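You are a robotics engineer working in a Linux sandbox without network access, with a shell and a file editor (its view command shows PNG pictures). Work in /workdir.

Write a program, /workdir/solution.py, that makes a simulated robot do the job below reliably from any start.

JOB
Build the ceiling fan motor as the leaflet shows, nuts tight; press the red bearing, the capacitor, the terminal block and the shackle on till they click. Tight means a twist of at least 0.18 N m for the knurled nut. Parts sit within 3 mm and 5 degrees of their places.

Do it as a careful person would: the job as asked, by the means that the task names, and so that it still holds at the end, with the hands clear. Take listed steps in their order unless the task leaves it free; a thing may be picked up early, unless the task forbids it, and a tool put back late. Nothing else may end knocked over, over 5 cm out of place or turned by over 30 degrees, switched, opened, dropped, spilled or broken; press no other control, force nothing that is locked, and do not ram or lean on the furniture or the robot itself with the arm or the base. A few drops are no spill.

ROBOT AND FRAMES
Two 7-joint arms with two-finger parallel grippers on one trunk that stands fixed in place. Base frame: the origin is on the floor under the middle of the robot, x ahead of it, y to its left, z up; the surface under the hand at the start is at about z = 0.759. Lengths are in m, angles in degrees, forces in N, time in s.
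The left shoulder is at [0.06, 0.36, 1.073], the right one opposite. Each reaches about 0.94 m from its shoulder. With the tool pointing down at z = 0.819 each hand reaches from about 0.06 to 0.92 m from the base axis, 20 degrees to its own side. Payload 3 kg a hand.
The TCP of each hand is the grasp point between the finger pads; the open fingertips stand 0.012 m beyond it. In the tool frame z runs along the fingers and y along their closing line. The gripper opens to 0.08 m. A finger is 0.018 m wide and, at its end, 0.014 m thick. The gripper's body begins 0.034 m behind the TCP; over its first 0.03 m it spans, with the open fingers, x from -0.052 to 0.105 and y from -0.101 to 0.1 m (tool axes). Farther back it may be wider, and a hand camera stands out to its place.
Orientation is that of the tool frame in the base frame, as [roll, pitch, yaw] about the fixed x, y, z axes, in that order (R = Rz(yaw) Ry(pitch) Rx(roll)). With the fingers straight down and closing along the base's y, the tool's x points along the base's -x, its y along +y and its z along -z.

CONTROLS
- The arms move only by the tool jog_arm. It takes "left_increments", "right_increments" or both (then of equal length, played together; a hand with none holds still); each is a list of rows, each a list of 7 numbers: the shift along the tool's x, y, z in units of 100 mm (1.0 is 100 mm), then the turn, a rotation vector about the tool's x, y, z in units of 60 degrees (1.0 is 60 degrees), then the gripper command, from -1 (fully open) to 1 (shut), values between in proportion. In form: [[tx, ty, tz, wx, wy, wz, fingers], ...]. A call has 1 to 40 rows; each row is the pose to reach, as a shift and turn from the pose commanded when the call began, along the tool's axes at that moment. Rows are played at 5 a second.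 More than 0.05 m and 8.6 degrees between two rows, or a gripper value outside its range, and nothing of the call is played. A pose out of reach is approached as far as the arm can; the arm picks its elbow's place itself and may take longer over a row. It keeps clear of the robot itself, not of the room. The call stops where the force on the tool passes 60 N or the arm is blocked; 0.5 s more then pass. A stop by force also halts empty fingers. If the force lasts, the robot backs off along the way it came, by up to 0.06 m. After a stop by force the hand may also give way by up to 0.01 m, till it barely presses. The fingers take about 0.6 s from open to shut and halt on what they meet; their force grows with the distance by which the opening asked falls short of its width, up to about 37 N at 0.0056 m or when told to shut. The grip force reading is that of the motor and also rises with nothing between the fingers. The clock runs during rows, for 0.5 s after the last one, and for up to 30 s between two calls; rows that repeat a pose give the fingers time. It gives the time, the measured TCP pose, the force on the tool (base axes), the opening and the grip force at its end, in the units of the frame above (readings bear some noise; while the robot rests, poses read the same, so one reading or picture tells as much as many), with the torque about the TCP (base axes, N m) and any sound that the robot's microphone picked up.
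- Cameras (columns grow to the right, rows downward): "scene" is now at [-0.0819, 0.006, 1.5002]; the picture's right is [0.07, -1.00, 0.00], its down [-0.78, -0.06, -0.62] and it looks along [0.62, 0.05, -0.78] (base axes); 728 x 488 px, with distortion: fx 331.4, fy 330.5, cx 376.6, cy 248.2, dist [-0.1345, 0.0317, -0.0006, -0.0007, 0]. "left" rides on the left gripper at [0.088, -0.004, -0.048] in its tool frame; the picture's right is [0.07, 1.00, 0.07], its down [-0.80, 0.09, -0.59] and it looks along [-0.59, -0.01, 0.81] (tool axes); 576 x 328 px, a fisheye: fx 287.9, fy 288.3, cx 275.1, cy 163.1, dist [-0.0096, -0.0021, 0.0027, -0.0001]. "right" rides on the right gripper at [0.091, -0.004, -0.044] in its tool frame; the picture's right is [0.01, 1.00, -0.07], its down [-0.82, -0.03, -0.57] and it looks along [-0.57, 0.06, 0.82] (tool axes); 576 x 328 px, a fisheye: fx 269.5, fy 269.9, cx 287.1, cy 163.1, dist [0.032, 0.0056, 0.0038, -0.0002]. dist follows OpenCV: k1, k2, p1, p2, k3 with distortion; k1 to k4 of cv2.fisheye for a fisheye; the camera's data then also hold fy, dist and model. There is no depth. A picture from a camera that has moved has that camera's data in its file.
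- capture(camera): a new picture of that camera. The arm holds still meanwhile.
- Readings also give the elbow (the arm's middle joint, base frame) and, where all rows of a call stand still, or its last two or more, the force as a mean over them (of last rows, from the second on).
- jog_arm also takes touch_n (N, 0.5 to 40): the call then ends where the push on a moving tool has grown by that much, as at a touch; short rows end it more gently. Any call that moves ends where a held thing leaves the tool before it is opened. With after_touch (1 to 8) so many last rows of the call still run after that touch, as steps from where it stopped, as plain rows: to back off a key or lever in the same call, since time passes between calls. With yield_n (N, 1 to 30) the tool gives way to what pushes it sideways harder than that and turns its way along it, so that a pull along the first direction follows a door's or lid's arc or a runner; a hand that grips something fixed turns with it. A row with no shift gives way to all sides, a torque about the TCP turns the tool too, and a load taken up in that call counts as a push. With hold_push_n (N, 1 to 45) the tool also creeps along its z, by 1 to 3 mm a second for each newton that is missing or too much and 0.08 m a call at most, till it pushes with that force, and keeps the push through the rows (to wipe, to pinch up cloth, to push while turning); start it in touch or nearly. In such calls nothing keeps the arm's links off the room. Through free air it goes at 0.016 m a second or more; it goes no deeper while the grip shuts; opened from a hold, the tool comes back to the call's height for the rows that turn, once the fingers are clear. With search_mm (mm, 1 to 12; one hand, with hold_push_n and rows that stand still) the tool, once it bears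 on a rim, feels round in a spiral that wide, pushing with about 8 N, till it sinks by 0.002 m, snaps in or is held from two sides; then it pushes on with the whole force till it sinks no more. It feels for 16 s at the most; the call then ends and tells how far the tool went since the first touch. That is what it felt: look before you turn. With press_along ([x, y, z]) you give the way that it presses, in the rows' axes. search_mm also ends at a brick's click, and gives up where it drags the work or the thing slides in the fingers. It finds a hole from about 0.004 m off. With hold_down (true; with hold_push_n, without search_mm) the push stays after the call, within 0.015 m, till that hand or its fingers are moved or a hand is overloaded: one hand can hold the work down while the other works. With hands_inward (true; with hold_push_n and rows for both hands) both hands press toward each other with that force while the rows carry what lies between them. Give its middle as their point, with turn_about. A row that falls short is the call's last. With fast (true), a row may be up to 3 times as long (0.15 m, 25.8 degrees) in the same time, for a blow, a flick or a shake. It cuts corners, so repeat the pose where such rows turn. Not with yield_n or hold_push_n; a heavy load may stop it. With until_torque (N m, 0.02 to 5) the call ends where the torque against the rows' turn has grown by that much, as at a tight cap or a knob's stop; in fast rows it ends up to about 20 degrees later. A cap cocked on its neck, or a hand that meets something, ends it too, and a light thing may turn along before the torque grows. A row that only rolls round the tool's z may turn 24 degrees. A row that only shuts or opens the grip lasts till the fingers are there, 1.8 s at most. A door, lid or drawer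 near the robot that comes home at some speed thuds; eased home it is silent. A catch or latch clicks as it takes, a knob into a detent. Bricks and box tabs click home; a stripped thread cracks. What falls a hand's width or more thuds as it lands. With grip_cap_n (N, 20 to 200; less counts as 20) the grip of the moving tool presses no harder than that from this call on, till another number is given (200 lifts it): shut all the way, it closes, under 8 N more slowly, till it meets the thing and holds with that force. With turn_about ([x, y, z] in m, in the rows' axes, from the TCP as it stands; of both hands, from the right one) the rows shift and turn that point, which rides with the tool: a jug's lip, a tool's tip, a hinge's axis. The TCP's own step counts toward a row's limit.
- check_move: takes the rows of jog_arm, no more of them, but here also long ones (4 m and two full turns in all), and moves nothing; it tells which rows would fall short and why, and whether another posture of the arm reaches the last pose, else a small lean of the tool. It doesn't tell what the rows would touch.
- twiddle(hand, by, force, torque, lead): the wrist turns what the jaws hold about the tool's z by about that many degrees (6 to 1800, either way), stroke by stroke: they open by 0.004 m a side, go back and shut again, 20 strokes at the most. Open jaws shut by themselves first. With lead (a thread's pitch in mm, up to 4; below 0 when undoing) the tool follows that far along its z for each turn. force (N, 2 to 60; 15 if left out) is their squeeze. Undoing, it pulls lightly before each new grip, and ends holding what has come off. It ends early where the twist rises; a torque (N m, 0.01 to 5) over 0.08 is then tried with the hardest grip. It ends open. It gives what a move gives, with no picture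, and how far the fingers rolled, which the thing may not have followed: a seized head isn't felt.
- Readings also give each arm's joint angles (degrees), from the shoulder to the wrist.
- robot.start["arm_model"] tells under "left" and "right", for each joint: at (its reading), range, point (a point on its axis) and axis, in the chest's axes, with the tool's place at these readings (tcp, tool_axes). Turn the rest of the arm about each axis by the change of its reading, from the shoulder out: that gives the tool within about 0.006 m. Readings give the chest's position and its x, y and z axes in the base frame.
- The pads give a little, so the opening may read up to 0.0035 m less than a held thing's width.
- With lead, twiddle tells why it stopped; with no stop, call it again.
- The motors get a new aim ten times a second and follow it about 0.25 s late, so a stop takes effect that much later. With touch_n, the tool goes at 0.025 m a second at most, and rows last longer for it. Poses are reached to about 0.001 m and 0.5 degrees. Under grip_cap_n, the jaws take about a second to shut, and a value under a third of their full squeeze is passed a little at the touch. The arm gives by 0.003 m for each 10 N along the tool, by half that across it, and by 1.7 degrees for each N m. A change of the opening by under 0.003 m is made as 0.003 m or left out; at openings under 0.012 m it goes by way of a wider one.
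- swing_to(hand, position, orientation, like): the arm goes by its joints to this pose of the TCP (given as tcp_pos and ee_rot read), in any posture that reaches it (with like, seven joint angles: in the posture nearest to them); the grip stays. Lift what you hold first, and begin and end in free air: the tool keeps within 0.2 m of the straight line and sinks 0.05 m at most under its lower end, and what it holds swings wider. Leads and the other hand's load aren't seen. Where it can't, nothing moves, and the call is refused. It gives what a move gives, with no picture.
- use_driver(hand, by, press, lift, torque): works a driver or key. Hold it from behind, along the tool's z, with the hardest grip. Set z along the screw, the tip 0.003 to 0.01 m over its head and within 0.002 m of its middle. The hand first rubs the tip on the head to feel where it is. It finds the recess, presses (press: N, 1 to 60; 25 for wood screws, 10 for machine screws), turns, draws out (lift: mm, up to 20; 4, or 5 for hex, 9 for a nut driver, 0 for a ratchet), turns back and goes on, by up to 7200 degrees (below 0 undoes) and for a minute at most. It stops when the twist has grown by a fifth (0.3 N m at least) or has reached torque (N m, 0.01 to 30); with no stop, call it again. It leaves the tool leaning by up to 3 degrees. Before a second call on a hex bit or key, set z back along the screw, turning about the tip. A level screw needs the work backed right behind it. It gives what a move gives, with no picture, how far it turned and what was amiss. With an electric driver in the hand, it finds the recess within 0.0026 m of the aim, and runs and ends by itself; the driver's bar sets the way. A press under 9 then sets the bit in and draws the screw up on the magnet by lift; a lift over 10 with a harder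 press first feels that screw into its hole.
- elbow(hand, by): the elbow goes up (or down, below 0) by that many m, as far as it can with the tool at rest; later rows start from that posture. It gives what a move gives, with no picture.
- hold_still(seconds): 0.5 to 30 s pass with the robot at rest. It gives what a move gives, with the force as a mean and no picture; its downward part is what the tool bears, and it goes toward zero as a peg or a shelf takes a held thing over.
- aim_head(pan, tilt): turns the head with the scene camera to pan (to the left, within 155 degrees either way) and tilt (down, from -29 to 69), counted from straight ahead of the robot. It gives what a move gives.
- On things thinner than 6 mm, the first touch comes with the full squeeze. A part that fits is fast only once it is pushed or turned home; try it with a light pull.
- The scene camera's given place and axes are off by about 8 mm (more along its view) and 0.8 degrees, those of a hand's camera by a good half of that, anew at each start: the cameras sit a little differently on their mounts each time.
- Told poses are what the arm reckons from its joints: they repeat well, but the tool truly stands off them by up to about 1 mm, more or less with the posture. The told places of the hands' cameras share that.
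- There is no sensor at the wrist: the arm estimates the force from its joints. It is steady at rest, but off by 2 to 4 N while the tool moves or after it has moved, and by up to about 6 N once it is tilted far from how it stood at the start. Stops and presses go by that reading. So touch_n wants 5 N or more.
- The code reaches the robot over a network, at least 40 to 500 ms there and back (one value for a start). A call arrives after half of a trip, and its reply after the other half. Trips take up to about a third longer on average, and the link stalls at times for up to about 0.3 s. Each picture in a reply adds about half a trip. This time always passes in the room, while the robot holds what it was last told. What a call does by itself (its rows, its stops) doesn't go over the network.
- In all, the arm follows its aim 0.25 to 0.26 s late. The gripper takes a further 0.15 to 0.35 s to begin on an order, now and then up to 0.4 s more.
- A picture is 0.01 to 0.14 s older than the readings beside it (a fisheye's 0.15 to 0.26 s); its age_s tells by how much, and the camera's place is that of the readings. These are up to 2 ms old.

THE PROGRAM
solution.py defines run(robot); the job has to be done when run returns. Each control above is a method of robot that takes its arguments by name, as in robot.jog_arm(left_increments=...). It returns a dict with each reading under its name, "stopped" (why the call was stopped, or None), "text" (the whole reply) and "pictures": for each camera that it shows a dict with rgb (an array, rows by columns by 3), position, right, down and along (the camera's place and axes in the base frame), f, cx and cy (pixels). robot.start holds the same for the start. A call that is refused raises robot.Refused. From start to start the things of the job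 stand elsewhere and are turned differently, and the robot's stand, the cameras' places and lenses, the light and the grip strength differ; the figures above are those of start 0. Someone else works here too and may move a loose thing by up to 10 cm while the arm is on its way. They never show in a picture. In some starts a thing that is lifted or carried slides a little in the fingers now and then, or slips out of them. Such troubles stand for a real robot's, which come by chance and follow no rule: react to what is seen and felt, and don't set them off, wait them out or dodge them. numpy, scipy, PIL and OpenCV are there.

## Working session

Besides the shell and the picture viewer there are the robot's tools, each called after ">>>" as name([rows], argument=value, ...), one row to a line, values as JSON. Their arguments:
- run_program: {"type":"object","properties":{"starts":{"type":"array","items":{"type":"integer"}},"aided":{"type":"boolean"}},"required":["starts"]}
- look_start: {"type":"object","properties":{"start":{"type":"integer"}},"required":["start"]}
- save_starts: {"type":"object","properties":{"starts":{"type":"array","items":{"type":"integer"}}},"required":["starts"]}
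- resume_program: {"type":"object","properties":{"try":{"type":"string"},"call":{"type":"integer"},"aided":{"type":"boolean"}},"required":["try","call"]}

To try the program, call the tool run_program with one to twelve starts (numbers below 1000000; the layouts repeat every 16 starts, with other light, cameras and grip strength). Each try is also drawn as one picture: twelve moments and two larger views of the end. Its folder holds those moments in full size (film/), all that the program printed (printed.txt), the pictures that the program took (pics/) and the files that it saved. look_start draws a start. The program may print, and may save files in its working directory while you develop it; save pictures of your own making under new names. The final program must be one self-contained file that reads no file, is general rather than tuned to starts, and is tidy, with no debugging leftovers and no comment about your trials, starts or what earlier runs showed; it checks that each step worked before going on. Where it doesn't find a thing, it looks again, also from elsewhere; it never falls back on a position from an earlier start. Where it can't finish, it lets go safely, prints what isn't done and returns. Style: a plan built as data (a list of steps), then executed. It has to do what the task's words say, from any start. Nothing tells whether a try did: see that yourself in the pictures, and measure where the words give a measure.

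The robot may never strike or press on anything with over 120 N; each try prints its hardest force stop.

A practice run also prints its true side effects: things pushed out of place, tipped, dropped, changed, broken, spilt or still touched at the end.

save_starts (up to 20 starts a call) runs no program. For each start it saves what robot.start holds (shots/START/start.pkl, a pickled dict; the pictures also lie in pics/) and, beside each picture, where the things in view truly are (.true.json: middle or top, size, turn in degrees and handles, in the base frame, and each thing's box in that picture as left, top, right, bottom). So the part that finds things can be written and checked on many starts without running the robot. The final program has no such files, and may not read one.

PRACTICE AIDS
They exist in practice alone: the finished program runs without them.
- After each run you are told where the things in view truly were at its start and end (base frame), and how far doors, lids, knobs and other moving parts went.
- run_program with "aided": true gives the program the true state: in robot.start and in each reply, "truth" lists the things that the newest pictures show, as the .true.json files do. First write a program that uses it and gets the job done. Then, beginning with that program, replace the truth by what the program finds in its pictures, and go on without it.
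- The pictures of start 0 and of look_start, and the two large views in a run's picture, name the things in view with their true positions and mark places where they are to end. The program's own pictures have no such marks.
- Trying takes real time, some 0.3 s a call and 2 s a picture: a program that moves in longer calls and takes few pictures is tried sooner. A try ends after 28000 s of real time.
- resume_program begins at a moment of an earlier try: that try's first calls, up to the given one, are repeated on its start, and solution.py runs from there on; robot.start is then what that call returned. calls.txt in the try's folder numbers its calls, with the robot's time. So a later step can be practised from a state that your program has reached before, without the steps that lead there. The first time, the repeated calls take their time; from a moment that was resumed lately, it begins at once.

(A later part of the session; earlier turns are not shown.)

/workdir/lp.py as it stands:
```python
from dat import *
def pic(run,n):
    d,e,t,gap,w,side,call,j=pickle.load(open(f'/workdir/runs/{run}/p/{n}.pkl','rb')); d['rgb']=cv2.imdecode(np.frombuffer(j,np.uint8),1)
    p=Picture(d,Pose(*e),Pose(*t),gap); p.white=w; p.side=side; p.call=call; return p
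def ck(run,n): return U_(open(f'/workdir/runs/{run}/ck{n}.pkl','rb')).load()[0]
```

```bash
cd /workdir; cat src/j_steps.py
```

```text
# ------------------------------------------------------------------------- the kinds of step

HARDEST_PRESS = 55  # newtons
CARRIER_GIVE = 4  # the carrier tips this far when one of its ends is pressed


@dataclass
class Survey:
    """Finds the bench and the parts on it."""
    name: str

    def do(self, shop):
        shop.get_bearings()
        shop.bench.search(shop.survey())


@dataclass
class Fit:
    """Puts one part in its place.

    seat: its place in the housing's frame.
    guide: the fitted part that it goes into or onto.
    lead: how far above its seat it first meets the guide, in millimetres.
    drop: from how far above its seat it may be let go, in millimetres.
    press_gap: the opening with which the fingertips can press on it, in millimetres.
    clicks: whether it has to be pressed until it clicks.
    touch: the push with which it is felt in, in newtons.
    """
    name: str
    shape: Shape
    seat: Pose
    guide: Shape
    lead: float
    drop: float
    press_gap: float = None
    clicks: bool = False
    touch: float = LIGHT_TOUCH
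    part: Part = None
    clicked: bool = False
    shunned: list = field(default_factory=list)

    def do(self, shop):
        bench = shop.bench
        self.part = self.part or self.choose_part(bench)
        if self.shunned and (not self.part.pose or self.on_guide(bench)):
            self.inspect(shop)
        if not (self.on_guide(bench) or self.is_home(bench)):
            self.fetch(shop)
            self.inspect(shop)
        for _ in range(2):
            if self.on_guide(bench) and not self.is_home(bench):
                self.press(shop)
                self.inspect(shop)
        if not self.is_home(bench):
            raise Trouble(f"the {self.shape.name} is not home")
        self.part.seat = self.seat

    def choose_part(self, bench):
        """Of like parts, the one with the most room round it."""
        def room(part):
            others = [p for p in bench.known(without=part) if p.shape in (HOUSING, *KIT)]
            return min(np.linalg.norm(p.middle - part.middle) - p.shape.radius for p in others) if part.pose else -1

        return max((part for part in bench.parts if part.shape is self.shape and not part.seat), key=room)

    def place(self, bench):
        """The seat in the base frame, going by where the guide was last seen."""
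        guide = bench.fitted(self.guide)[0]
        pose = guide.pose @ guide.seat.inverse() @ self.seat
        yaw = (pose if self.guide.period else bench.housing.pose @ self.seat).yaw
        return Pose(pose.apply(self.lead * MM * Z), turn(Z, yaw)).at_height(bench.frame.pos[2] + self.seat.pos[2])

    def loaded_place(self, bench):
        """The seat as it stands under a push. A part that clicks keeps the slant that it then has to its guide."""
        place = self.place(bench)
        if self.guide is not CARRIER:
            return place
        outward = unit((place.pos - bench.housing.pose.pos) * (1, 1, 0))
        return place.turned(turn(np.cross(Z, outward), CARRIER_GIVE))

    def error(self, bench):
        """The part's pose in its seat's frame."""
        guide = bench.fitted(self.guide)[0]
        seat = guide.pose @ guide.seat.inverse() @ self.seat if self.guide is CARRIER else self.place(bench)
        return seat.inverse() @ self.part.pose

    def on_guide(self, bench):
        """Whether the part is so placed that a press may bring it home."""
        if not self.part.pose or self.press_gap is None:
            return False
        error = self.error(bench)
        aside, tilt = (4 * MM, 20) if self.lead > 10 else (2.5 * MM, 8)
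        return np.linalg.norm(error.pos[:2]) < aside and error.tilt < tilt and error.pos[2] < (self.lead + 0.5) * MM

    def is_home(self, bench):
        leeway = (4.5 * MM, 8) if self.guide is CARRIER or self.shape in (WASHER, NUT) else (2.5 * MM, 3.5)
        return bool(self.part.pose) and self.clicked >= self.clicks and self.error(bench).near(Pose(), *leeway)

    def fetch(self, shop):
        """Takes the part and puts it onto its guide, by way of the board if it has to be turned over."""
        bench, part = shop.bench, self.part
        for _ in range(4):
            pictures = shop.examine(part)
            hides_motor = self.shape is COVER and np.linalg.norm(self.error(bench).pos) < COVER.radius
            direct = (part.pose.tilt < 20 and not hides_motor
                      and plan_transfer(bench, shop.arms, part, [self.place(bench)], self.drop * MM, self.shunned))
            transfer = direct or plan_detour(bench, shop.arms, part, self.shunned)
            if not transfer:
                self.set_aside(shop, hindrance(bench, shop.arms, part))
                continue
            if direct and shop.motor_seen_by is not transfer.arm:
                shop.watch_motor(transfer.arm, self.seat.apply(self.lead / 2 * MM * Z), self.guide)
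            self.move(shop, part, pictures, transfer, direct)
            if direct:
                return
        raise Trouble(f"the {self.shape.name} would not come to lie right")

    def set_aside(self, shop, other):
        """Moves another part to a free spot."""
        pictures = shop.examine(other)
        transfer = plan_detour(shop.bench, shop.arms, other, self.shunned)
        if transfer:
            self.move(shop, other, pictures, transfer, direct=False)

    def move(self, shop, part, pictures, transfer, direct):
        """Carries out a transfer, either directly onto the guide or to a spot on the board."""
        self.shunned.append(part.pose @ transfer.grasp.tool)
        hold = Hold(shop, part, transfer)
        try:
            hold.take(pictures)
            if direct:
                self.insert(shop.bench, hold, transfer)
            else:
                hold.put_down(transfer.goal.shifted(transfer.rise * Z) @ transfer.spin)
        finally:
            hold.give_back()

    def insert(self, bench, hold, transfer):
        """Brings the held part over its guide, looks once more, feels it in and lets it go."""
        arm, lead, seat = hold.arm, self.lead * MM, self.loaded_place(bench) @ transfer.spin
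        hold.carry(seat.shifted((lead + 12 * MM) * Z))
        hold.check(arm.look())
        arm.heard, hold.shop.motor_seen_by = "", None
        arm.settle(hold.tool_for(seat.shifted((lead + 3 * MM) * Z)))
        lowest, unloaded = transfer.rise - 1 * MM, arm.force
        threaded = (self.drop if self.press_gap is None else max(self.drop, self.lead - 4)) * MM
        if not hold.feel_in(seat.shifted(lowest * Z), self.touch, threaded - lowest):
            raise Trouble(f"the {self.shape.name} did not go in")
        if self.guide is CARRIER and "snap" not in arm.heard:
            hold.lower(seat.shifted(-7 * MM * Z), FIRM_TOUCH)
        self.clicked = "snap" in arm.heard
        if self.shape is CAPACITOR:  # it stands too loosely to be let go before it clicks
            self.bear_down(arm, hold.tool_for(seat), unloaded)
        hold.let_go()

    def inspect(self, shop):
        """Sees how far along its guide the part has got; counts it as lost if it is not there."""
        bench, shape, part, seat = shop.bench, self.shape, self.part, self.place(shop.bench)
        midway = seat.apply(shape.middle + 0.4 * self.lead * MM * Z * (self.press_gap is not None))
        pictures = shop.views(shop.working, midway, 0.13 + 0.6 * shape.radius + 0.2 * self.lead * MM, subject=part)
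        bench.track_carrier(pictures)
        blockers, ticks = bench.blockers(seat.pos, part), np.arange(-3, 4) * MM
        heights = [self.place(bench).shifted(rise * Z) for rise in np.arange(0, self.lead + 5, 5) * MM]
        level = best_match(shape, heights, pictures, lattice(ticks, ticks, ticks[1:-1]), blockers)[1]
        level = fit(shape, level, pictures, LEVEL, COARSE if shape.period else FINE, blockers)
        slants = [level.turned(turn(axis, min(11, np.degrees(4 * MM / shape.radius))), shape.middle) for axis in spokes(8)]
        leaning = best_match(shape, [level, *slants], pictures, 1.5 * lattice(ticks, ticks, ticks), blockers)[1]
        leaning = fit(shape, leaning, pictures, FREE, COARSE, blockers)
        score, other = (match(shape, pose, pictures, blockers=blockers)[0] for pose in (level, leaning))
        part.pose = leaning if other > 1.15 * score else level
        log("inspect", score, other, self.error(bench).pos, "tilt", leaning.tilt, "yaw", self.error(bench).yaw, truth(shape, part.pose))  # DEV
        if max(score, other) < (1.1 if self.clicks else 0.7) * shape.least:
            part.lose()
        seen, part.seat = part.pose, self.seat if part.pose and self.error(bench).near(Pose(), 3 * MM, 3) else None
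        shop.motor_seen_by = shop.working if bench.track_motor(pictures, self.guide) else None
        part.pose, part.seat = seen, None

    def pressing_pose(self, shop, to_go):
        """An arm, its pose with the fingertips on top of the seated part, and how far above that it has to stop.

        A part that is far up the shaft is first pressed with flat fingertips, which keep it from jamming.
        """
        bench, seat, choices = shop.bench, self.loaded_place(shop.bench), []
        relief, top = bench.relief(without=self.part), seat.apply(self.shape.height * Z)
        for arm, yaw, tilt in itertools.product(shop.arms, range(90, 450, 180 if self.shape is SHACKLE else 15), (0, 50)):
            rot = seat.rot @ turn(Z, yaw) @ turn(Y, tilt) @ DOWN
            tool = Pose(top - rot @ (-HALF_PAD * np.sign(tilt), 0, FINGERTIP), rot)
            rise = max(0.0, relief.depth(tool.apply(arm.outline(self.press_gap * MM + 6 * MM)), 3).max())
            if rise == 0 or rise < to_go - 15 * MM:
                choices.append((arm.strain(tool) + tilt + 10 * (arm is not shop.working), arm, tool, rise))
        for _, arm, tool, rise in sorted(choices, key=lambda choice: choice[0]):
            if within_reach(bench, arm, tool):
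                return arm, tool, rise and rise + 6 * MM
        raise Trouble(f"there is no room to press the {self.shape.name}")

    def press(self, shop):
        """Presses the part down with the fingertips, harder and harder until it has got there."""
        bench, top, to_go = shop.bench, self.shape.height * Z, self.error(shop.bench).pos[2]
        arm, tool, rise = self.pressing_pose(shop, to_go)
        give = self.loaded_place(bench).apply(top) - self.place(bench).apply(top)
        start = tool.shifted((to_go + 12 * MM) * Z - give)
        clear = max(0.0, bench.relief().depth(start.apply(finger_points(0)), 3).max() + 5 * MM)
        shop.travel(arm, start.shifted(clear * Z), self.press_gap * MM)
        arm.settle(start.shifted(clear * Z), within=0.7 * MM)
        unloaded, arm.heard = arm.force, ""
        arm.move(start.at_height(tool.pos[2] + rise - 3 * MM), 2 * MM, touch_n=15)
        self.bear_down(arm, tool.shifted(rise * Z), unloaded, give, firmly=not rise)
        arm.move(start, 5 * MM)

    def bear_down(self, arm, tool, unloaded, give=0, firmly=True):
        """Pushes on, yielding sideways, until the part clicks or the tool is down at a pose."""
        for _ in range(80):
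            load, short = arm.force - unloaded, arm.pose.pos[2] - tool.pos[2]
            self.clicked |= "snap" in arm.heard
            there = self.clicked if self.clicks else short < 1 * MM and (load[2] > 15 or not firmly)
            log("  press", load[2], short / MM, load[:2] * MM, (arm.pose.pos - tool.pos)[:2], arm.pose.axis * 10 * MM, arm.heard)  # DEV
            if there or short < -6 * MM or load[2] > HARDEST_PRESS or "limit" in str(arm.stopped):
                return
            sideways = (load - np.clip(load, -4, 4)) * (0.15 * MM, 0.15 * MM, 0)
            arm.move(arm.aim.shifted(give + sideways - np.clip(short / 3, 2 * MM, 4 * MM) * Z), 1.5 * MM)
            give = 0


@dataclass
class Tighten:
    """Runs the nuts down crosswise, so that the cover stays level, and then turns each one tight.

    run: how far the nuts have to go down, in millimetres, at one turn for each.
    twist: the torque at which a nut counts as tight, in newton metres.
    """
    name: str
    run: float
    twist: float
    turned: dict = field(default_factory=dict)
    tightened: int = 0

    STROKE, OPEN = 118, 34 * MM

    def do(self, shop):
        nuts = shop.bench.fitted(NUT)
        for nut in nuts:
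            if self.turned.setdefault(nut, 0) < 360 * self.run - 240:
                self.run_down(shop, self.reach_round(shop, nut), nut, 360 * self.run - 240)
        for nut in (2 * nuts)[self.tightened:]:
            arm = self.reach_round(shop, nut)
            self.run_down(shop, arm, nut, 360 * self.run + 150)
            self.turn_tight(shop, arm, nut)
            self.tightened += 1

    def tool_on(self, shop, nut, angle):
        """The tool's pose on a nut, that many degrees into a stroke, with the camera facing the shaft."""
        housing = shop.bench.housing.pose
        top = housing.apply(self.seat_after(nut, angle).apply((NUT.height + 2 * MM) * Z))
        return Pose(top, turn(Z, heading(housing.pos - top) + self.STROKE / 2 - angle) @ DOWN)

    def seat_after(self, nut, angle):
        """A nut's place in the housing's frame once it is turned that much farther."""
        before, after = np.minimum((self.turned[nut] + np.array([0, angle])) / 360, self.run)
        return nut.seat.shifted((before - after) * MM * Z)

    def reach_round(self, shop, nut):
        """Brings open fingers round a nut; gives the arm."""
        arm = shop.arm_for(nut.middle)
        shop.watch_motor(arm, nut.seat.pos)
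        tool = self.tool_on(shop, nut, 0)
        shop.travel(arm, tool.shifted(22 * MM * Z), self.OPEN)
        if not arm.move(tool, 3 * MM, touch_n=LIGHT_TOUCH):
            raise Trouble("the fingers do not get round a nut")
        arm.settle(tool)
        return arm

    def count_turn(self, shop, nut, angle):
        nut.seat = self.seat_after(nut, angle)
        nut.pose = shop.bench.housing.pose @ nut.seat
        self.turned[nut] += angle
        shop.motor_seen_by = None

    def way_back(self, shop, nut, start):
        return [start, *line(start, self.tool_on(shop, nut, 0), 10 * MM, swing=23.8)]

    def run_down(self, shop, arm, nut, goal):
        """Makes quick strokes, a few in each call, until a nut has been turned that far."""
        while self.turned[nut] < goal:
            poses, openings = [], []
            while self.turned[nut] < goal and len(poses) < 28:
                back = self.way_back(shop, nut, poses[-1] if poses else arm.aim)
                forth = [self.tool_on(shop, nut, angle) for angle in np.linspace(0, self.STROKE, 6)]
                poses += back + forth
                openings += [self.OPEN] * len(back) + [0] * len(forth)
                self.count_turn(shop, nut, self.STROKE)
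            if not arm.follow(poses, openings) or abs(arm.gap - 2 * NUT.radius) > 3.5 * MM:
                log("NOTE", "stroke", arm.stopped, arm.gap / MM)  # DEV
                arm.grip(self.OPEN)
                raise Trouble("the fingers lost a nut")
        log("run down", self.turned[nut], arm.torque[2], arm.force * MM, truth(NUT, nut.pose))  # DEV
        arm.grip(self.OPEN)

    def turn_tight(self, shop, arm, nut):
        """Makes slow strokes until a nut resists with the twist asked."""
        for _ in range(12):
            arm.follow(self.way_back(shop, nut, arm.aim) + [self.tool_on(shop, nut, angle) for angle in (0, 5, 10)])
            arm.grip(0)
            start, holds = arm.pose, abs(arm.gap - 2 * NUT.radius) < 3.5 * MM
            stroke = [self.tool_on(shop, nut, angle) for angle in range(13, self.STROKE + 1, 3)]
            resists = not arm.follow(stroke, until_torque=self.twist)
            log("tight" if resists else "  loose", resists, self.turned[nut], start.offset(arm.pose)[1], arm.torque[2], arm.gap / MM, truth(NUT, nut.pose))  # DEV
            self.count_turn(shop, nut, start.offset(arm.pose)[1])
            arm.grip(self.OPEN)
            if holds and resists:
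                return
        raise Trouble("a nut does not get tight")


@dataclass
class Straighten:
    """Swings the loaded carrier, which turns freely on the shaft, back to its place by the capacitor's top."""
    name: str

    def do(self, shop):
        capacitor = shop.bench.fitted(CAPACITOR)[0]
        arm = shop.arm_for(shop.bench.housing.pose.apply(capacitor.seat.pos))
        for allowed in (1.8, 1.8, 2.2, 3):
            shop.watch_motor(arm, capacitor.seat.pos * Z)
            swing = (shop.bench.housing.pose.inverse() @ capacitor.pose @ capacitor.seat.inverse()).yaw
            if abs(swing) < allowed:
                return
            self.swing_back(shop, arm, capacitor, swing)
        raise Trouble("the carrier does not stay straight")

    def swing_back(self, shop, arm, capacitor, swing):
        width, yaws = 2 * CAPACITOR.radius, np.linspace(swing, 0, 3 + int(abs(swing) / 3))
        grips = [capacitor.seat @ Pose(CAPACITOR.height * Z, turn(Z, yaw) @ DOWN) for yaw in (90, -90)]
        arcs = [[shop.bench.housing.pose @ Pose(rot=turn(Z, yaw)) @ grip for yaw in yaws] for grip in grips]
        arc = min(arcs, key=lambda arc: arm.strain(arc[0]) + arm.strain(arc[-1]))
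        shop.travel(arm, arc[0].shifted(25 * MM * Z), width + 20 * MM)
        if not arm.move(arc[0], 3 * MM, touch_n=LIGHT_TOUCH):
            raise Trouble("the fingers do not get round the capacitor")
        arm.grip(width)
        arm.follow(arc)
        arm.settle(arc[-1], within=0.5 * MM)
        arm.grip(width + 20 * MM)
```

```bash
cd /workdir; cat src/e_arm.py; cat src/b_parts.py
```

```text
# ------------------------------------------------------------------------- arms

DOWN = np.diag([-1.0, 1.0, -1.0])  # fingers down, the camera on the robot's side
WIDEST = 80 * MM
FINGERTIP = 12 * MM  # beyond the TCP
HALF_PAD = 9 * MM
HAND = [box((-18, 18), (-100, 100), (-40, -32.5)), box((-22, 26), (-103, 103), (-110, -40)),
        box((-54, -22), (-19, 19), (-83, -42)), tube(52, -270, -108)]


class Kinematics:
    """Forward and inverse kinematics of one arm, with its elbow kept upright."""
    FOLDED = 0.228  # the wrist stays this far from the plumb line of the shoulder

    def __init__(self, model, chest):
        self.rest = np.array(model["at"])
        self.limits = np.array(model["range"])
        self.points = chest.apply(model["point"])
        self.axes = unit(np.array(model["axis"]) @ chest.rot.T)
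        self.tool = chest @ Pose(model["tcp"], Rotation.from_matrix(np.transpose(model["tool_axes"])).as_matrix())
        self.shoulder = self.points[0]

    def forward(self, angles):
        """The tool's pose, and a point and the direction of each joint's axis."""
        moved, points, axes = Pose(), [], []
        for point, axis, change in zip(self.points, self.axes, angles - self.rest):
            points.append(moved.apply(point))
            axes.append(moved.rot @ axis)
            rot = turn(axis, change)
            moved = moved @ Pose(point - rot @ point, rot)
        return moved @ self.tool, np.array(points), np.array(axes)

    def sweep(self, first, last):
        """The tool's poses on the way from one set of joint angles to another."""
        count = int(np.abs((last - first) * (4, 4, 4, 4, 2, 2, 1)).max() / 4) + 3
        return [self.forward(angles)[0] for angles in np.linspace(first, last, count)]

    def guess(self, goal):
        """Joint angles with the arm toward a pose and the tool turned as in it."""
        sense = np.sign(self.axes[0, 2])  # the two arms mirror each other
        angles = np.array([sense * heading(goal.pos - 0.2 * goal.axis - self.shoulder), 0, 0, 125, 0, 55, 0])
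        axes = self.forward(angles)[2]
        angles[4] = turn_vector(turn_onto(axes[5], unit(np.cross(sense * axes[4], goal.axis)))) @ axes[4]
        angles[5] = angle_between(sense * axes[4], goal.axis)
        tool, _, axes = self.forward(angles)
        angles[6] = turn_vector(goal.rot @ tool.rot.T) @ axes[6]
        return angles

    def solve(self, goal, margin=10):
        """Joint angles for a tool pose, or None where it cannot be reached with ease."""
        angles, free = self.guess(goal), [0, 1, 3, 4, 5, 6]
        for _ in range(30):
            tool, points, axes = self.forward(angles)
            error = np.r_[goal.pos - tool.pos, 0.2 * cv2.Rodrigues(goal.rot @ tool.rot.T)[0].ravel()]
            if np.linalg.norm(error) < 0.3 * MM:
                angles[6] = self.limits[6].mean() + wrap(angles[6] - self.limits[6].mean())
                room = np.delete(np.minimum(angles - self.limits[:, 0], self.limits[:, 1] - angles), 3)
                unfolded = np.linalg.norm((points[4] - self.shoulder)[:2]) - self.FOLDED
                easy = min(*room, angles[3] - 40, angles[5] - 5, unfolded / MM + 8) > margin
                return angles if easy else None
            jacobian = np.c_[np.cross(axes, tool.pos - points), 0.2 * axes][free].T
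            step = np.degrees(np.linalg.solve(jacobian.T @ jacobian + 1e-5 * np.eye(6), jacobian.T @ error))
            angles[free] += step * min(1, 20 / np.abs(step).max())
        return None


class Arm:
    """One arm with its gripper and hand camera."""

    def __init__(self, robot, side):
        start = robot.start
        self.robot, self.side, self.rows_name = robot, side, f"{side}_increments"
        self.inward = 1 if side == "right" else -1
        chest = Pose(start["chest position"], np.transpose(start["chest axes"]))
        self.kinematics = Kinematics(start["arm_model"][side], chest)
        self.mount_error, self.tints, self.heard = Pose(), [], ""
        self._read(start)
        self.aim, self.opening = self.pose, WIDEST
        self.told_mount = self.pose.inverse() @ self.look().told
        camera = box((-14, 14), (-14, 14), (-31, -3)).moved(self.told_mount)
        self.body = np.vstack([solid.surface(6 * MM) for solid in (*HAND, camera)])

    def _read(self, reply):
        def reading(name):
            return np.array(reply[f"{self.side}_{name}"], float)

        self.pose = Pose(reading("tcp_pos"), Rotation.from_euler("xyz", reading("ee_rot"), degrees=True).as_matrix())
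        self.force, self.torque = reading("force"), reading("wrist_torque")
        self.gap, self.squeeze, self.angles = float(reading("finger_gap")), float(reading("grip_force")), reading("joint angles")
        self.stopped = reply["stopped"]
        self.heard += " ".join(line for line in reply["text"].splitlines() if "heard" in line)
        self.reply = reply  # DEV
        log_reply(self)  # DEV

    @property
    def mount(self):
        """The camera's pose in the tool frame."""
        return self.told_mount @ self.mount_error

    def outline(self, gap):
        """Points all over the hand at an opening, in the tool frame."""
        return np.vstack([finger_points(gap), self.body])

    def strain(self, tool):
        """A cost that grows as a tool pose departs from the arm's easiest."""
        out = tool.pos - self.kinematics.shoulder
        easiest = Pose(rot=turn(Z, heading(out) + 20 * self.inward) @ DOWN)
        return (tool.offset(easiest)[1] / 70) ** 2 + 40 * max(0.0, np.linalg.norm(out[:2]) - 0.5)

    def look(self):
        data = self.robot.capture(camera=self.side)["pictures"][self.side]
        picture = Picture(data, self.mount_error, self.pose, self.gap)
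        if self.gap > 0.9 * WIDEST or not self.tints:
            self.tints.append(picture.finger_tint)
        picture.white = np.median(self.tints, axis=0)
        log_picture(self, picture, data)  # DEV
        return picture

    def _rows(self, poses, openings):
        """As many of the poses as one call takes, as its rows."""
        rows = []
        for pose, opening in zip(poses[:40], openings):
            step = self.aim.inverse() @ pose
            swing = turn_vector(step.rot)
            if np.linalg.norm(swing) > 170:
                break
            rows.append(np.r_[step.pos * 10, swing / 60, np.clip(1 - 2 * opening / WIDEST, -1, 1)].round(3).tolist())
        return rows

    def can_follow(self, poses):
        rows = self._rows(poses[::-1][::len(poses) // 20 + 1][::-1], itertools.repeat(self.opening))
        reply = self.robot.check_move(**{self.rows_name: rows})
        if "short" in reply["text"]: log("check_move", reply["text"])  # DEV
        return "short" not in reply["text"]

    def follow(self, poses, openings=None, **options):
        """Plays poses as rows, each with its opening if these are given; tells whether all were played."""
        openings = openings or [self.opening] * len(poses)
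        while poses:
            rows = self._rows(poses, openings)
            self._read(self.robot.jog_arm(**{self.rows_name: rows}, **options))
            last, self.opening = np.array(rows[-1]), openings[len(rows) - 1]
            poses, openings = poses[len(rows):], openings[len(rows):]
            self.aim = self.aim @ Pose(last[:3] / 10, turn(last[3:6], 60))
            if self.stopped or not self.aim.near(self.pose, 22 * MM, 4):
                self.aim = self.pose.shifted(-0.3 * MM * self.force[2] * Z * (self.force[2] > 5))
                return False
        return True

    def move(self, goal, stride=40 * MM, **options):
        """Goes straight to a pose."""
        return self.follow(line(self.aim, goal, stride) + [goal], **options)

    def settle(self, goal, within=0.35 * MM):
        """Goes to a pose in free air; since the arm ends a little differently each time, until it is that close."""
        self.move(goal, 10 * MM)
        for side in spokes(7)[3 * np.arange(7) % 7]:
            miss = self.pose.pos - goal.pos
            if np.linalg.norm(miss * (1, 1, 0.4)) < within:
                break
            self.aim = self.aim.shifted(0.5 * miss)
            self.follow([goal.shifted(1.5 * MM * side)] * 2 + [goal])

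    def grip(self, opening):
        self.opening = opening
        self.follow([self.aim] * 2)

    def swing(self, goal, angles):
        """Goes to a pose by the joints, into the posture of those angles; tells whether it could."""
        euler = Rotation.from_matrix(goal.rot).as_euler("xyz", degrees=True)
        try:
            self._read(self.robot.swing_to(hand=self.side, position=goal.pos.tolist(),
                                           orientation=euler.tolist(), like=angles.tolist()))
        except self.robot.Refused:
            log("NOTE", "swing refused", sys.exc_info()[1])  # DEV
            return False
        self.aim = self.pose
        if np.abs(self.angles - angles)[[1, 3, 4, 5, 6]].max() > 8 or not self.pose.near(goal, 2 * MM, 1): log("NOTE", "swing off", (self.angles - angles) * MM, self.pose.offset(goal))  # DEV
        if self.stopped:
            raise Trouble(f"the {self.side} arm was stopped ({self.stopped})")
        return True


@lru_cache(maxsize=64)
def finger_points(gap):
    return np.vstack([solid.surface(3 * MM) for solid in finger_solids(gap)])


def line(start, goal, stride, swing=7.5):
    """Evenly spaced poses from just after start to goal."""
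    shift, spin = goal.pos - start.pos, turn_vector(goal.rot @ start.rot.T)
    count = int(max(1, np.ceil(np.linalg.norm(shift) / stride), np.ceil(np.linalg.norm(spin) / swing)))
    return [start.shifted(shift * k / count).turned(turn(spin, k / count)) for k in range(1, count + 1)]


def paced(path, stride):
    """Rows along a chain of poses, about a stride apart, that begin and end gently."""
    fine = [pose for a, b in zip(path, path[1:]) for pose in line(a, b, stride / 8, 1.0)]
    rows = [path[0]]
    for k, (pose, following) in enumerate(zip(fine, fine[1:])):
        share = min(1.0, 0.3 + min(k, len(fine) - k) / 20)
        if not rows[-1].near(following, share * stride, share * 8):
            rows.append(pose)
    return rows[1:] + [path[-1]] * 2


# ------------------------------------------------------------------------- the parts

HUB_RIM = -18.3  # where fingertips meet the rim of the housing's hub
STUD_CIRCLE = 92.0
STUDS = [STUD_CIRCLE * np.array([x, y]) / np.sqrt(2) for x, y in ((1, -1), (-1, 1), (1, 1), (-1, -1))]


def bearing(colour):
    seals = [disc(14.35, z, colour, bore=10.3) for z in (0, 10)]
    return Shape(f"{colour} bearing", [tube(17.5, 0, 10, bore=7.4), *seals], flips=True, sides=(X,), least=0.33)


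HOUSING = Shape("lower housing", period=90, least=0.2, solids=[
    tube(103, -7, 0, "brown", bore=76.5), tube(80, -28, -7, bore=59, sharp=False), disc(59, -7),
    tube(80, -30, -28, sharp=False), tube(23.75, -28, -19.5, "grey", bore=18.1),
    *(tube(3, 0, 24.5, at=stud) for stud in STUDS)])
RED_BEARING, BLUE_BEARING = bearing("red"), bearing("blue")
ROTOR = Shape("rotor ring", [tube(76, 0, 16, bore=64.5), disc(76, 16, "grey", bore=64.5, sharp=False)], flips=True)
STATOR = Shape("stator", least=0.16, sides=(turn(Y, 17) @ Z,), solids=[
    tube(63, 17, 30.5), tube(46, 30.5, 34, "copper", bore=34.5), disc(33, 30.5, "grey", bore=12, sharp=False),
    tube(7, 0, 117.5), tube(5.7, 117.5, 119.5)])
SPACER = Shape("brass spacer", [tube(11.5, 0, 11, "yellow", bore=7.5)], flips=True, sides=(X,))
COVER = Shape("upper cover", period=90, solids=[
    tube(103, 0, 5.8, "brown", bore=76), disc(79, 5.8), disc(48, 20, "yellow", bore=47.5, sharp=False),
    *(tube(79 - rise, 5.8, 9 + rise, bore=8.3, sharp=False) for rise in (0, 3, 6, 9)),
    tube(23, 22, 36.5, "brown", bore=8.3), tube(21.3, 18, 38, bore=8.3, sharp=False), disc(8.3, 38),
    *(disc(3.6, 5.8, at=stud) for stud in STUDS)])
WASHER = Shape("washer", [tube(9, 0, 2, "red", bore=3.5)], flips=True, least=0.23)
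NUT = Shape("nut", sides=(X, -Z, turn(Y, 62) @ Z), shiny=True, solids=[
    tube(6.6, 0, 11.3, "grey"), tube(12.6, 11.3, 23, "grey"), *(disc(3, z, "black") for z in (0, 23))])
COLLAR = Shape("collar", [tube(16, 0, 14, "black", bore=7.5)], flips=True, sides=(X,))
CARRIER = Shape("carrier", period=360, solids=[
    box((-53.7, 53.7), (-21, 21), (0, 4), "yellow"), tube(13.3, 4, 20.8, "yellow", bore=7.4),
    tube(17, 4, 10.2, "yellow", bore=14.1, at=(35.5, 0)),
    box((-49.8, -47), (-19.5, 19.5), (4, 10)), box((-27.8, -25), (-19.5, 19.5), (4, 10)),
    box((-47, -27.8), (-19.5, -16.5), (4, 10)), box((-47, -27.8), (16.5, 19.5), (4, 10))])
BLOCK = Shape("terminal block", period=180, sides=(X, Y, -Z), solids=[
    box((-8.8, 8.8), (-15.7, 15.7), (0, 17.7), "green"),
    *(disc(2.8, 17.7, "brass", at=(x, y), sharp=False) for x in (-4.5, 4.5) for y in (-10, 0, 10))])
CAPACITOR = Shape("capacitor", least=0.23, sides=(X, -Z), solids=[
    tube(13.5, 1.7, 48, "white"), *(tube(13.5, z, z + 3.2, "blue", paint=True) for z in (14.7, 36.9)),
    tube(12, 0, 1.7, "white", sharp=False), disc(11.6, 48, "black")])
SHACKLE = Shape("shackle", period=180, sides=(Y, X, -Z), solids=[
    tube(12, 0, 20), box((-14.5, 14.5), (-12.5, 12.5), (20, 22.5)),
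    box((-14.5, -12.5), (-12.5, 12.5), (22.5, 54)), box((12.5, 14.5), (-12.5, 12.5), (22.5, 54)),
    roller(8, -8, 8, 42, "black"), roller(12, -12, -8, 42, "black"), roller(12, 8, 12, 42, "black")])

# The room taken by what some parts lie on at first, below their origins and in the bench's axes.
PROPS = {WASHER: Shape("stick", [box((-15, 15), (-6, 6), (-8, -0.5))]),
         CARRIER: Shape("sticks", [box((-25, 25), (22 * side, 32 * side), (-8, -0.5)) for side in (-1, 1)]),
         STATOR: Shape("stator stand", [tube(26, 0, 17, bore=9)])}


def finger_solids(gap):
    """Both fingers at an opening, in the tool frame."""
    inner = gap / 2 / MM
    links = (((-9, 9), (0, 14), (-6, 12)), ((-10, 10), (7, 20), (-15, -6)), ((-11, 11), (9, 26), (-34, -15)))
    return [box(xs, side * (inner + np.array(ys)), zs) for side in (-1, 1) for xs, ys, zs in links]
```

```bash
cd /workdir; cat src/f_bench.py
```

```text
# ------------------------------------------------------------------------- the bench

# The bench and what belongs on it: x range, y range and top, in millimetres of the bench frame.
TABLE, BOARD, RAISED = -51, -42, -34
FURNITURE = {
    "right board": ((-125, 210), (-465, -120), BOARD),
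    "left board": ((-130, 125), (115, 460), BOARD),
    "stand": ((-100, 100), (-100, 100), BOARD),
    "machine bed": ((135, 600), (-35, 700), 0),
    "spare stator": ((150, 600), (-35, 105), 25),
    "its flank": ((165, 600), (105, 131), 25),
    "its shaft": ((200, 600), (50, 86), 88),
    "wedge pusher": ((149, 171), (148, 171), 92),
    "winding bowl": ((136, 600), (258, 442), 58),
    "stator in the bowl": ((160, 600), (315, 455), 175),
    "winding head": ((230, 600), (200, 450), 220),
    "machine": ((340, 600), (-110, 700), 250),
    "leaflet": ((280, 600), (-540, -110), 220),
}
WALL = -601
BENCH_TOP = ((-166, 270), (-600, 600))

# The parts to be fitted, the easiest to tell apart first.
KIT = [COVER, ROTOR, CARRIER, STATOR, BLUE_BEARING, RED_BEARING, BLOCK, CAPACITOR, *4 * [NUT], COLLAR, SHACKLE,
       SPACER, *4 * [WASHER]]


@dataclass(eq=False)
class Part:
    """A thing on the bench. Its pose is None while it is lost or in a hand.

    seat: once it is fitted, where it belongs in the housing's frame.
    last_seen: where it was last seen from close by, or last held.
    """
    shape: Shape
    pose: Pose = None
    seat: Pose = None
    last_seen: np.ndarray = None

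    @property
    def middle(self):
        return self.pose.apply(self.shape.middle)

    def lose(self):
        self.pose, self.last_seen = None, self.middle if self.last_seen is None else self.last_seen


class Relief:
    """The heights of the furniture and of some parts on it, on a millimetre grid."""
    CORNER, SIZE = np.array([-500, -800]), np.array([1100, 1600])

    def __init__(self, frame, furniture, parts, floor=TABLE):
        self.frame = frame
        self.heights = np.full(self.SIZE, floor, np.float32)
        self.taken = np.zeros(self.SIZE, np.uint8)
        for xs, ys, top in furniture:
            self.heights[slice(*xs - self.CORNER[0]), slice(*ys - self.CORNER[1])] = max(top, floor)
        for part in parts:
            cells, z = self.cells(part.pose.apply(part.shape.fine_skin))
            np.maximum.at(self.heights.ravel(), cells, np.float32(z))
            self.taken.flat[cells] = part.shape in (HOUSING, *KIT)
        self._grown = {}

    def cells(self, points):
        """Flat grid indices and heights of base-frame points."""
        local = self.frame.local(points) / MM
        index = np.clip(np.rint(local[..., :2]).astype(int) - self.CORNER, 0, self.SIZE - 1)
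        return index[..., 0] * self.SIZE[1] + index[..., 1], local[..., 2]

    def depth(self, points, margin=1):
        """How far each point lies under the tallest thing within margin millimetres of it."""
        if margin not in self._grown:
            ticks = np.arange(-margin, margin + 1)
            self._grown[margin] = cv2.dilate(self.heights, np.uint8(np.hypot(ticks, ticks[:, None]) < margin + 0.5))
        cells, z = self.cells(points)
        return (self._grown[margin].ravel()[cells] - z) * MM

    def vacant(self, points):
        """Which points lie over the bare bench, clear of every part."""
        taken = cv2.morphologyEx(self.taken, cv2.MORPH_CLOSE, cv2.getStructuringElement(cv2.MORPH_ELLIPSE, (17, 17)))
        return ((taken == 0) & (self.heights < RAISED + 2)).ravel()[self.cells(points)[0]]


@lru_cache(maxsize=2)
def joined(seated):
    """One shape for several shapes at their seats, and another for those of their solids that are off the axis."""
    solids = [solid.moved(seat) for shape, seat in seated for solid in shape.solids]
    return Shape("motor", solids), Shape("studs", [s for s in solids if np.linalg.norm(s.pose.pos[:2]) > 50 * MM])


class Bench:
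    """What is known of the bench and of the things on it."""

    def __init__(self, frame):
        self.frame = frame
        self.housing = Part(HOUSING, frame, seat=Pose())
        self.parts = [self.housing] + [Part(shape) for shape in KIT]
        self.floors = frame.pos[2] + np.array([TABLE, BOARD, RAISED]) * MM
        self.mirages = []

    @cached_property
    def bare(self):
        return Relief(self.frame, FURNITURE.values(), [])

    def known(self, without=None):
        return [part for part in self.parts if part.pose and part is not without]

    def lost(self, without=None):
        return [part for part in self.parts if not part.pose and part is not without]

    def fitted(self, shape=None):
        return [part for part in self.parts if part.seat and shape in (None, part.shape)]

    def relief(self, without=None):
        return Relief(self.frame, FURNITURE.values(), self.known(without))

    def surroundings(self, part, without=None):
        """The relief, corrected by how a part lies: no board is higher under it, and one that is much higher ends before it."""
        skin, furniture = self.frame.local(part.pose.apply(part.shape.skin)) / MM, []
        for xs, ys, top in FURNITURE.values():
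            bounds, below = np.array([xs, ys]), skin[skin[:, 2] < top - 4, :2]
            if top == BOARD and len(below):
                moved = np.c_[below.max(0) + 4, below.min(0) - 4]
                cuts = (moved - bounds) * (1, -1)
                bounds = np.where((cuts == cuts.min()) & (cuts > 0), moved, bounds).astype(int)
            elif top == BOARD:
                top = min(top, skin[:, 2].min())
            furniture.append((*bounds, top))
        return Relief(self.frame, furniture, self.known(without), min(TABLE, skin[:, 2].min()))

    def airspace(self, without=None):
        """The relief, raised everywhere to the height of the tallest lost part."""
        floor = max([TABLE] + [BOARD + part.shape.height / MM for part in self.lost(without)])
        return Relief(self.frame, FURNITURE.values(), self.known(without), floor)

    def wall_gap(self, points):
        return self.frame.local(points)[..., 1].min(-1) - WALL * MM

    def blockers(self, point, without=None):
        """The solids of the parts round a point."""
        near = [p for p in self.known(without) if np.linalg.norm(p.middle - point) < p.shape.radius + 70 * MM]
        return [solid.moved(part.pose) for part in near for solid in part.shape.body]

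    def has_room(self, shape, pose, overlap=0.7 * MM):
        """Whether a part could be there: over the bench, and not inside the machine or another part."""
        middle, skin = pose.apply(shape.middle), pose.apply(thinned(shape.skin, 200))
        solids = [s.moved(part.pose) for part in self.known() if part.shape not in PROPS.values() for s in part.shape.body]
        inside = np.any([solid.distance(skin) < -overlap for solid in solids], axis=0) | (self.bare.depth(skin) > 11 * MM)
        over = all(low < value < high for value, (low, high) in zip(self.frame.local(middle) / MM, BENCH_TOP))
        twin = any(part.shape is shape and np.linalg.norm(part.middle - middle) < 8 * MM for part in self.known())
        return over and not twin and inside.mean() < 0.04

    def search(self, pictures):
        """Looks in some pictures for lost parts that lie on the bare bench."""
        (x0, x1), (y0, y1) = BENCH_TOP
        cells = self.frame.apply(grid(np.arange(x0, x1, 2), np.arange(y0, y1, 2), [TABLE])[:, :, 0] * MM)
        layers = [cells, cells + (BOARD - TABLE) * MM * Z]
        for shape in dict.fromkeys(part.shape for part in self.lost()):
            lost, relief = [part for part in self.lost() if part.shape is shape], self.relief()
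            spots = likely_spots(shape, pictures, layers, len(lost) + 5, relief.vacant(cells))
            finds = [recognise(shape, spot, pictures, self.floors, self.blockers(spot)) for spot in spots]
            FINDS[shape.name] = finds  # DEV
            finds = [(score - self.doubt(shape, pose), pose) for score, pose in finds]
            for score, pose in sorted(finds, key=lambda find: -find[0]):
                if lost and score > shape.least and self.has_room(shape, pose) and relief.vacant(pose.apply(shape.middle)):
                    self.note(lost.pop(), pose)
                    relief = self.relief()
                    log("found", shape.name, pose.apply(shape.middle), "tilt", pose.tilt, [round(float(f[0]), 2) for f in finds])  # DEV

    def doubt(self, shape, pose):
        """What to take off the score of a find in a place where closer looks have shown nothing."""
        return 0.1 * sum(np.linalg.norm(pose.apply(shape.middle) - other) < 20 * MM for other in self.mirages)

    def resting_guesses(self, part, pictures):
        """Ways in which a part may rest on the things round where it fell, each with how well its colour stands out."""
        shape, relief = part.shape, self.relief()
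        pitch, step = max(5 * MM, shape.radius / 8), min(20, np.degrees(10 * MM / shape.radius))
        ticks = np.arange(-0.12, 0.12, pitch)
        places, skin = part.last_seen + lattice(ticks, ticks, [0]), thinned(shape.skin, 120) - shape.middle
        slants = [turn(axis, k * step) for k in range(int(41 / step) + 1) for axis in spokes(6 * k or 1)]
        halo = (np.linalg.norm(skin, axis=1).max() + 5 * MM) * spokes(12)
        for rest in shape.rests(step):
            rises = np.array([relief.depth(places[:, None] + skin @ (slant @ rest).T).max(1) for slant in slants])
            colour, patch = next(iter((shape.seen_from(Z, Pose(rot=rest))[1] or shape.patches).items()))
            for slant, rise, low in zip(slants, rises, rises < rises.min(0) + pitch):
                middles, rot = (places + np.outer(rise - 1.5 * MM, Z))[low], slant @ rest
                inside, around = (plan_view(pictures, colour, middles[:, None] + points)[0].mean(1)
                                  for points in ((thinned(patch, 24) - shape.middle) @ rot.T, halo))
                contrast = inside - 0.7 * around
                yield from ((contrast[k], middles[k], rot) for k in np.argsort(-contrast)[:50])

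    def rummage(self, part, pictures):
        """Looks for a lost part on and against the things round where it fell."""
        shape, cells, near = part.shape, {}, np.arange(-4, 5, 2) * MM
        for _, middle, rot in sorted(self.resting_guesses(part, pictures), key=lambda guess: -guess[0]):
            cells.setdefault(tuple(middle[:2] // shape.radius), []).append(Pose(middle - rot @ shape.middle, rot))
        twins = np.array([other.middle for other in self.known() if other.shape is shape]).reshape(-1, 3)
        groups = [poses[:22] for poses in cells.values()
                  if np.all(np.linalg.norm(twins - poses[0].apply(shape.middle), axis=1) > 1.3 * shape.radius)]
        finds = [find for poses in groups[:60]
                 for find in ranked_matches(shape, poses, pictures, lattice(near, near, 1.5 * near))[:3]]
        poses = [steady(shape, pose, pictures) for _, pose in sorted(finds, key=lambda find: -find[0])[:20]]
        finds = [(match(shape, pose, pictures, blockers=self.blockers(pose.pos))[0] - self.doubt(shape, pose), pose)
                 for pose in poses if self.has_room(shape, pose, 3 * MM)]
        FINDS["rummage"] = groups, poses  # DEV
        score, pose = max(finds, key=lambda find: find[0], default=(0, None))
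        log("rummaged", shape.name, score, pose and pose.apply(shape.middle), pose and pose.tilt, len(finds))  # DEV
        if score > shape.least:
            self.note(part, pose)

    def note(self, part, pose):
        """Notes a loose part's pose, and the stick or stand under it if it still lies on that."""
        part.pose, prop = pose, PROPS.get(part.shape)
        above = pose.pos[2] - self.floors[1 if part.shape is STATOR else 2]
        if prop and pose.tilt < 10 and abs(above) < 4 * MM:
            part.pose = pose.shifted(-above / 2 * Z)  # the height seen and the height expected are about equally sure
            self.parts = [p for p in self.parts if p.shape is not prop or np.linalg.norm(p.pose.pos - pose.pos) > 15 * MM]
            self.parts.append(Part(prop, Pose(pose.pos, self.frame.rot)))

    def take_stock(self, pictures):
        """Counts those loose parts as lost whose places the pictures show to be empty."""
        ticks = np.arange(-4, 5) * MM
        for part in self.known():
            if part.seat or part.shape not in KIT:
                continue
            skin, blockers = part.pose.apply(thinned(part.shape.skin, 60)), self.blockers(part.middle, part)
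            witnesses = [p for p in pictures
                         if np.linalg.norm(p.pose.pos - part.middle) < 0.3 and p.sees(skin, blockers).mean() > 0.85]
            scores = [match(part.shape, part.pose, [p], lattice(ticks, ticks, [0]), blockers).max() for p in witnesses]
            if len(scores) > 1 and max(scores) < 0.5 * part.shape.least:
                log("missing", part.shape.name, scores)  # DEV
                part.lose()

    def track_motor(self, pictures, guide=HOUSING, reach=0):
        """Follows the housing, which stands loose, and then the fitted part that guides the next one.

        reach: how much farther than usual to look for it, in millimetres.
        """
        rigid = [part for part in self.fitted() if part.shape.radius > 60 * MM or part.shape in (WASHER, NUT)]
        (motor, studs), before = joined(tuple((part.shape, part.seat) for part in rigid)), self.housing.pose
        hiding = [solid.moved(part.pose) for part in self.known() for solid in part.shape.body
                  if part not in rigid and np.linalg.norm(part.middle - before.pos) < 0.13]
        wide, near = np.arange(-reach, reach + 1, 24) * MM, np.arange(-12, 13) * MM
        places = [before.shifted(shift) for shift in lattice(wide, wide, [0])] + [before.turned(turn(Z, yaw)) for yaw in (-4, 4)]
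        score, pose = best_match(motor, places, pictures, lattice(near, near, [0]), hiding)
        if score < 0.8 * HOUSING.least:
            log("motor not seen", score)  # DEV
            return False
        pose = fit(motor, pose, pictures, SLIDE[:2], COARSE, hiding)
        yaws, bulk = np.arange(-6, 6.1, 0.5), [*hiding, *(s.moved(pose) for s in motor.body if s not in studs.solids)]
        scores = [match(studs, pose.turned(turn(Z, yaw)), pictures, blockers=bulk)[0] - 0.01 * abs(yaw) for yaw in yaws]
        change = fit(motor, pose.turned(turn(Z, yaws[np.argmax(scores)])), pictures, SLIDE, FINE, hiding) @ before.inverse()
        for part in self.fitted():
            part.pose = change @ part.pose
        log("motor", score, max(scores), self.housing.pose.pos, self.housing.pose.yaw)  # DEV
        self.track_carrier(pictures)
        for part in self.fitted(guide) if guide not in (HOUSING, CARRIER) else ():
            before = part.pose  # DEV
            part.pose = fit(guide, part.pose, pictures, SLIDE, FINE, self.blockers(part.middle, part))
            log("  guide", guide.name, part.pose.pos - before.pos, part.pose.yaw - before.yaw)  # DEV
        return True

    def track_carrier(self, pictures):
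        """Follows the carrier, which swings and rocks on the shaft, with the parts on it."""
        riders = [part for part in self.fitted() if part.shape in (CARRIER, BLOCK, CAPACITOR)]
        if not riders:
            return
        loaded, hub = joined(tuple((part.shape, part.seat) for part in riders))[0], riders[0].seat.apply(CARRIER.middle)
        hiding = [solid.moved(part.pose) for part in self.fitted() if part not in riders for solid in part.shape.body]

        def swung(pose, yaws, leans):
            return [(pose @ Pose().turned(turn(Z, yaw) @ turn(X, lean), about=hub))
                    .shifted(COLLAR.radius * np.radians(abs(lean)) * Z) for yaw in yaws for lean in leans]

        ticks = np.arange(-2, 3) * MM
        pose = best_match(loaded, swung(self.housing.pose, range(-180, 180, 5), [0]), pictures, lattice([0], [0], ticks))[1]
        yaws = pose.yaw - self.housing.pose.yaw + np.arange(-5, 6)
        score, pose = best_match(loaded, swung(self.housing.pose, yaws, (-3, 0, 3)), pictures,
                                 lattice(ticks, ticks, ticks) / 2, hiding)
        pose = fit(loaded, pose, pictures, SLIDE, FINE, hiding)
        for part in riders:
            part.pose = pose @ part.seat
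        log("  carrier", score, pose.apply(hub) - self.housing.pose.apply(hub), "yaw", pose.yaw - self.housing.pose.yaw, "lean", pose.rot[2, 1] * 57.3, truth(CARRIER, riders[0].pose))  # DEV

    def free_spots(self, part):
        """A few points on the boards with much room round them, not far from a part; the best first."""
        relief = self.relief(without=part)
        room = cv2.distanceTransform(np.uint8(relief.heights == BOARD), cv2.DIST_L2, 3)[::5, ::5] * MM
        spots = self.frame.apply((grid(*map(np.arange, room.shape), [0])[:, :, 0] * 5 + (*Relief.CORNER, BOARD)) * MM)
        merit = (np.minimum(room, part.shape.radius + 50 * MM) - 0.05 * np.linalg.norm(spots - part.middle, axis=2)
                 - 0.2 * np.abs(spots[..., 0] - 0.5) - (room < part.shape.radius / 2))
        for _ in range(3):
            spot = spots.reshape(-1, 3)[merit.argmax()]
            merit -= np.linalg.norm(spots - spot, axis=2) < 90 * MM
            yield spot
```

```bash
cd /workdir; ls runs | tail -13; cat lg.sh sec.sh pv.py; for r in 045_start66; do grep -n "" runs/$r/printed.txt | tail -75 | cut -c1-210; done
```

```text
043_start54
045_start55
045_start56
045_start57
045_start58
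045_start59
045_start60
045_start61
045_start62
045_start63
045_start64
045_start66
045_start67
# lg.sh [run] : compact log
r=${1:-$(ls runs | tail -1)}; grep -v "  stopped stopped in row.*changed by as much" /workdir/runs/$r/log.txt | sed 's/  */ /g' | cut -c1-${W:-170}
# sec.sh run fromstep [lines]: compact log after a step
W=${W:-150} sh /workdir/lg.sh $1 | awk "/==== done $2 /{f=1;next} f" | grep -vE "hover|looks| at \(|in hand|guide |  *motor 0" | sed 's/ q \[\[.*//; s/TRUE d/T/; s/terminal //; s/ change.*//' | awk '{k=$4; if(k=="lower"||k=="press"){n++; if(n>3){last=$0; next}} else {if(n>3) print "  ..." n " " last; n=0} print}' | head -${3:-40}
# pv.py run cols n1 n2 ...   whole pictures
from lp import *
import sys
sheet([cv2.putText(pic(sys.argv[1],int(n)).rgb.copy(),n,(5,20),0,.6,(255,255,0),1) for n in sys.argv[3:]],int(sys.argv[2]))
1:press on the shackle: the fingers missed the shackle
2:press on the shackle: the fingers missed the shackle
3:press on the shackle: the fingers missed the shackle
4:press on the shackle: the fingers missed the shackle
5:press on the shackle: the fingers missed the shackle
6:press on the shackle: the right arm did not get through (stopped in row 16 (right hand): the arm was blocked (forearm on something outside); the commanded pose is now the measured one)
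7:Not done: press on the shackle; see that the carrier is still straight
8:sounds 167:snap 1080:snap 1160:snap | notes ['42:NOTE height -0.07 (-4.0 3.0 6.8) ', '77:NOTE height 0.70 (-1.2 -2.3 8.7) ', '125:NOTE swing off (1.5 0.2 -1.2 -0.4 -0.1 0', '150:SLID 0.86 (0.0 0.0 0.5) 0.00 0
```

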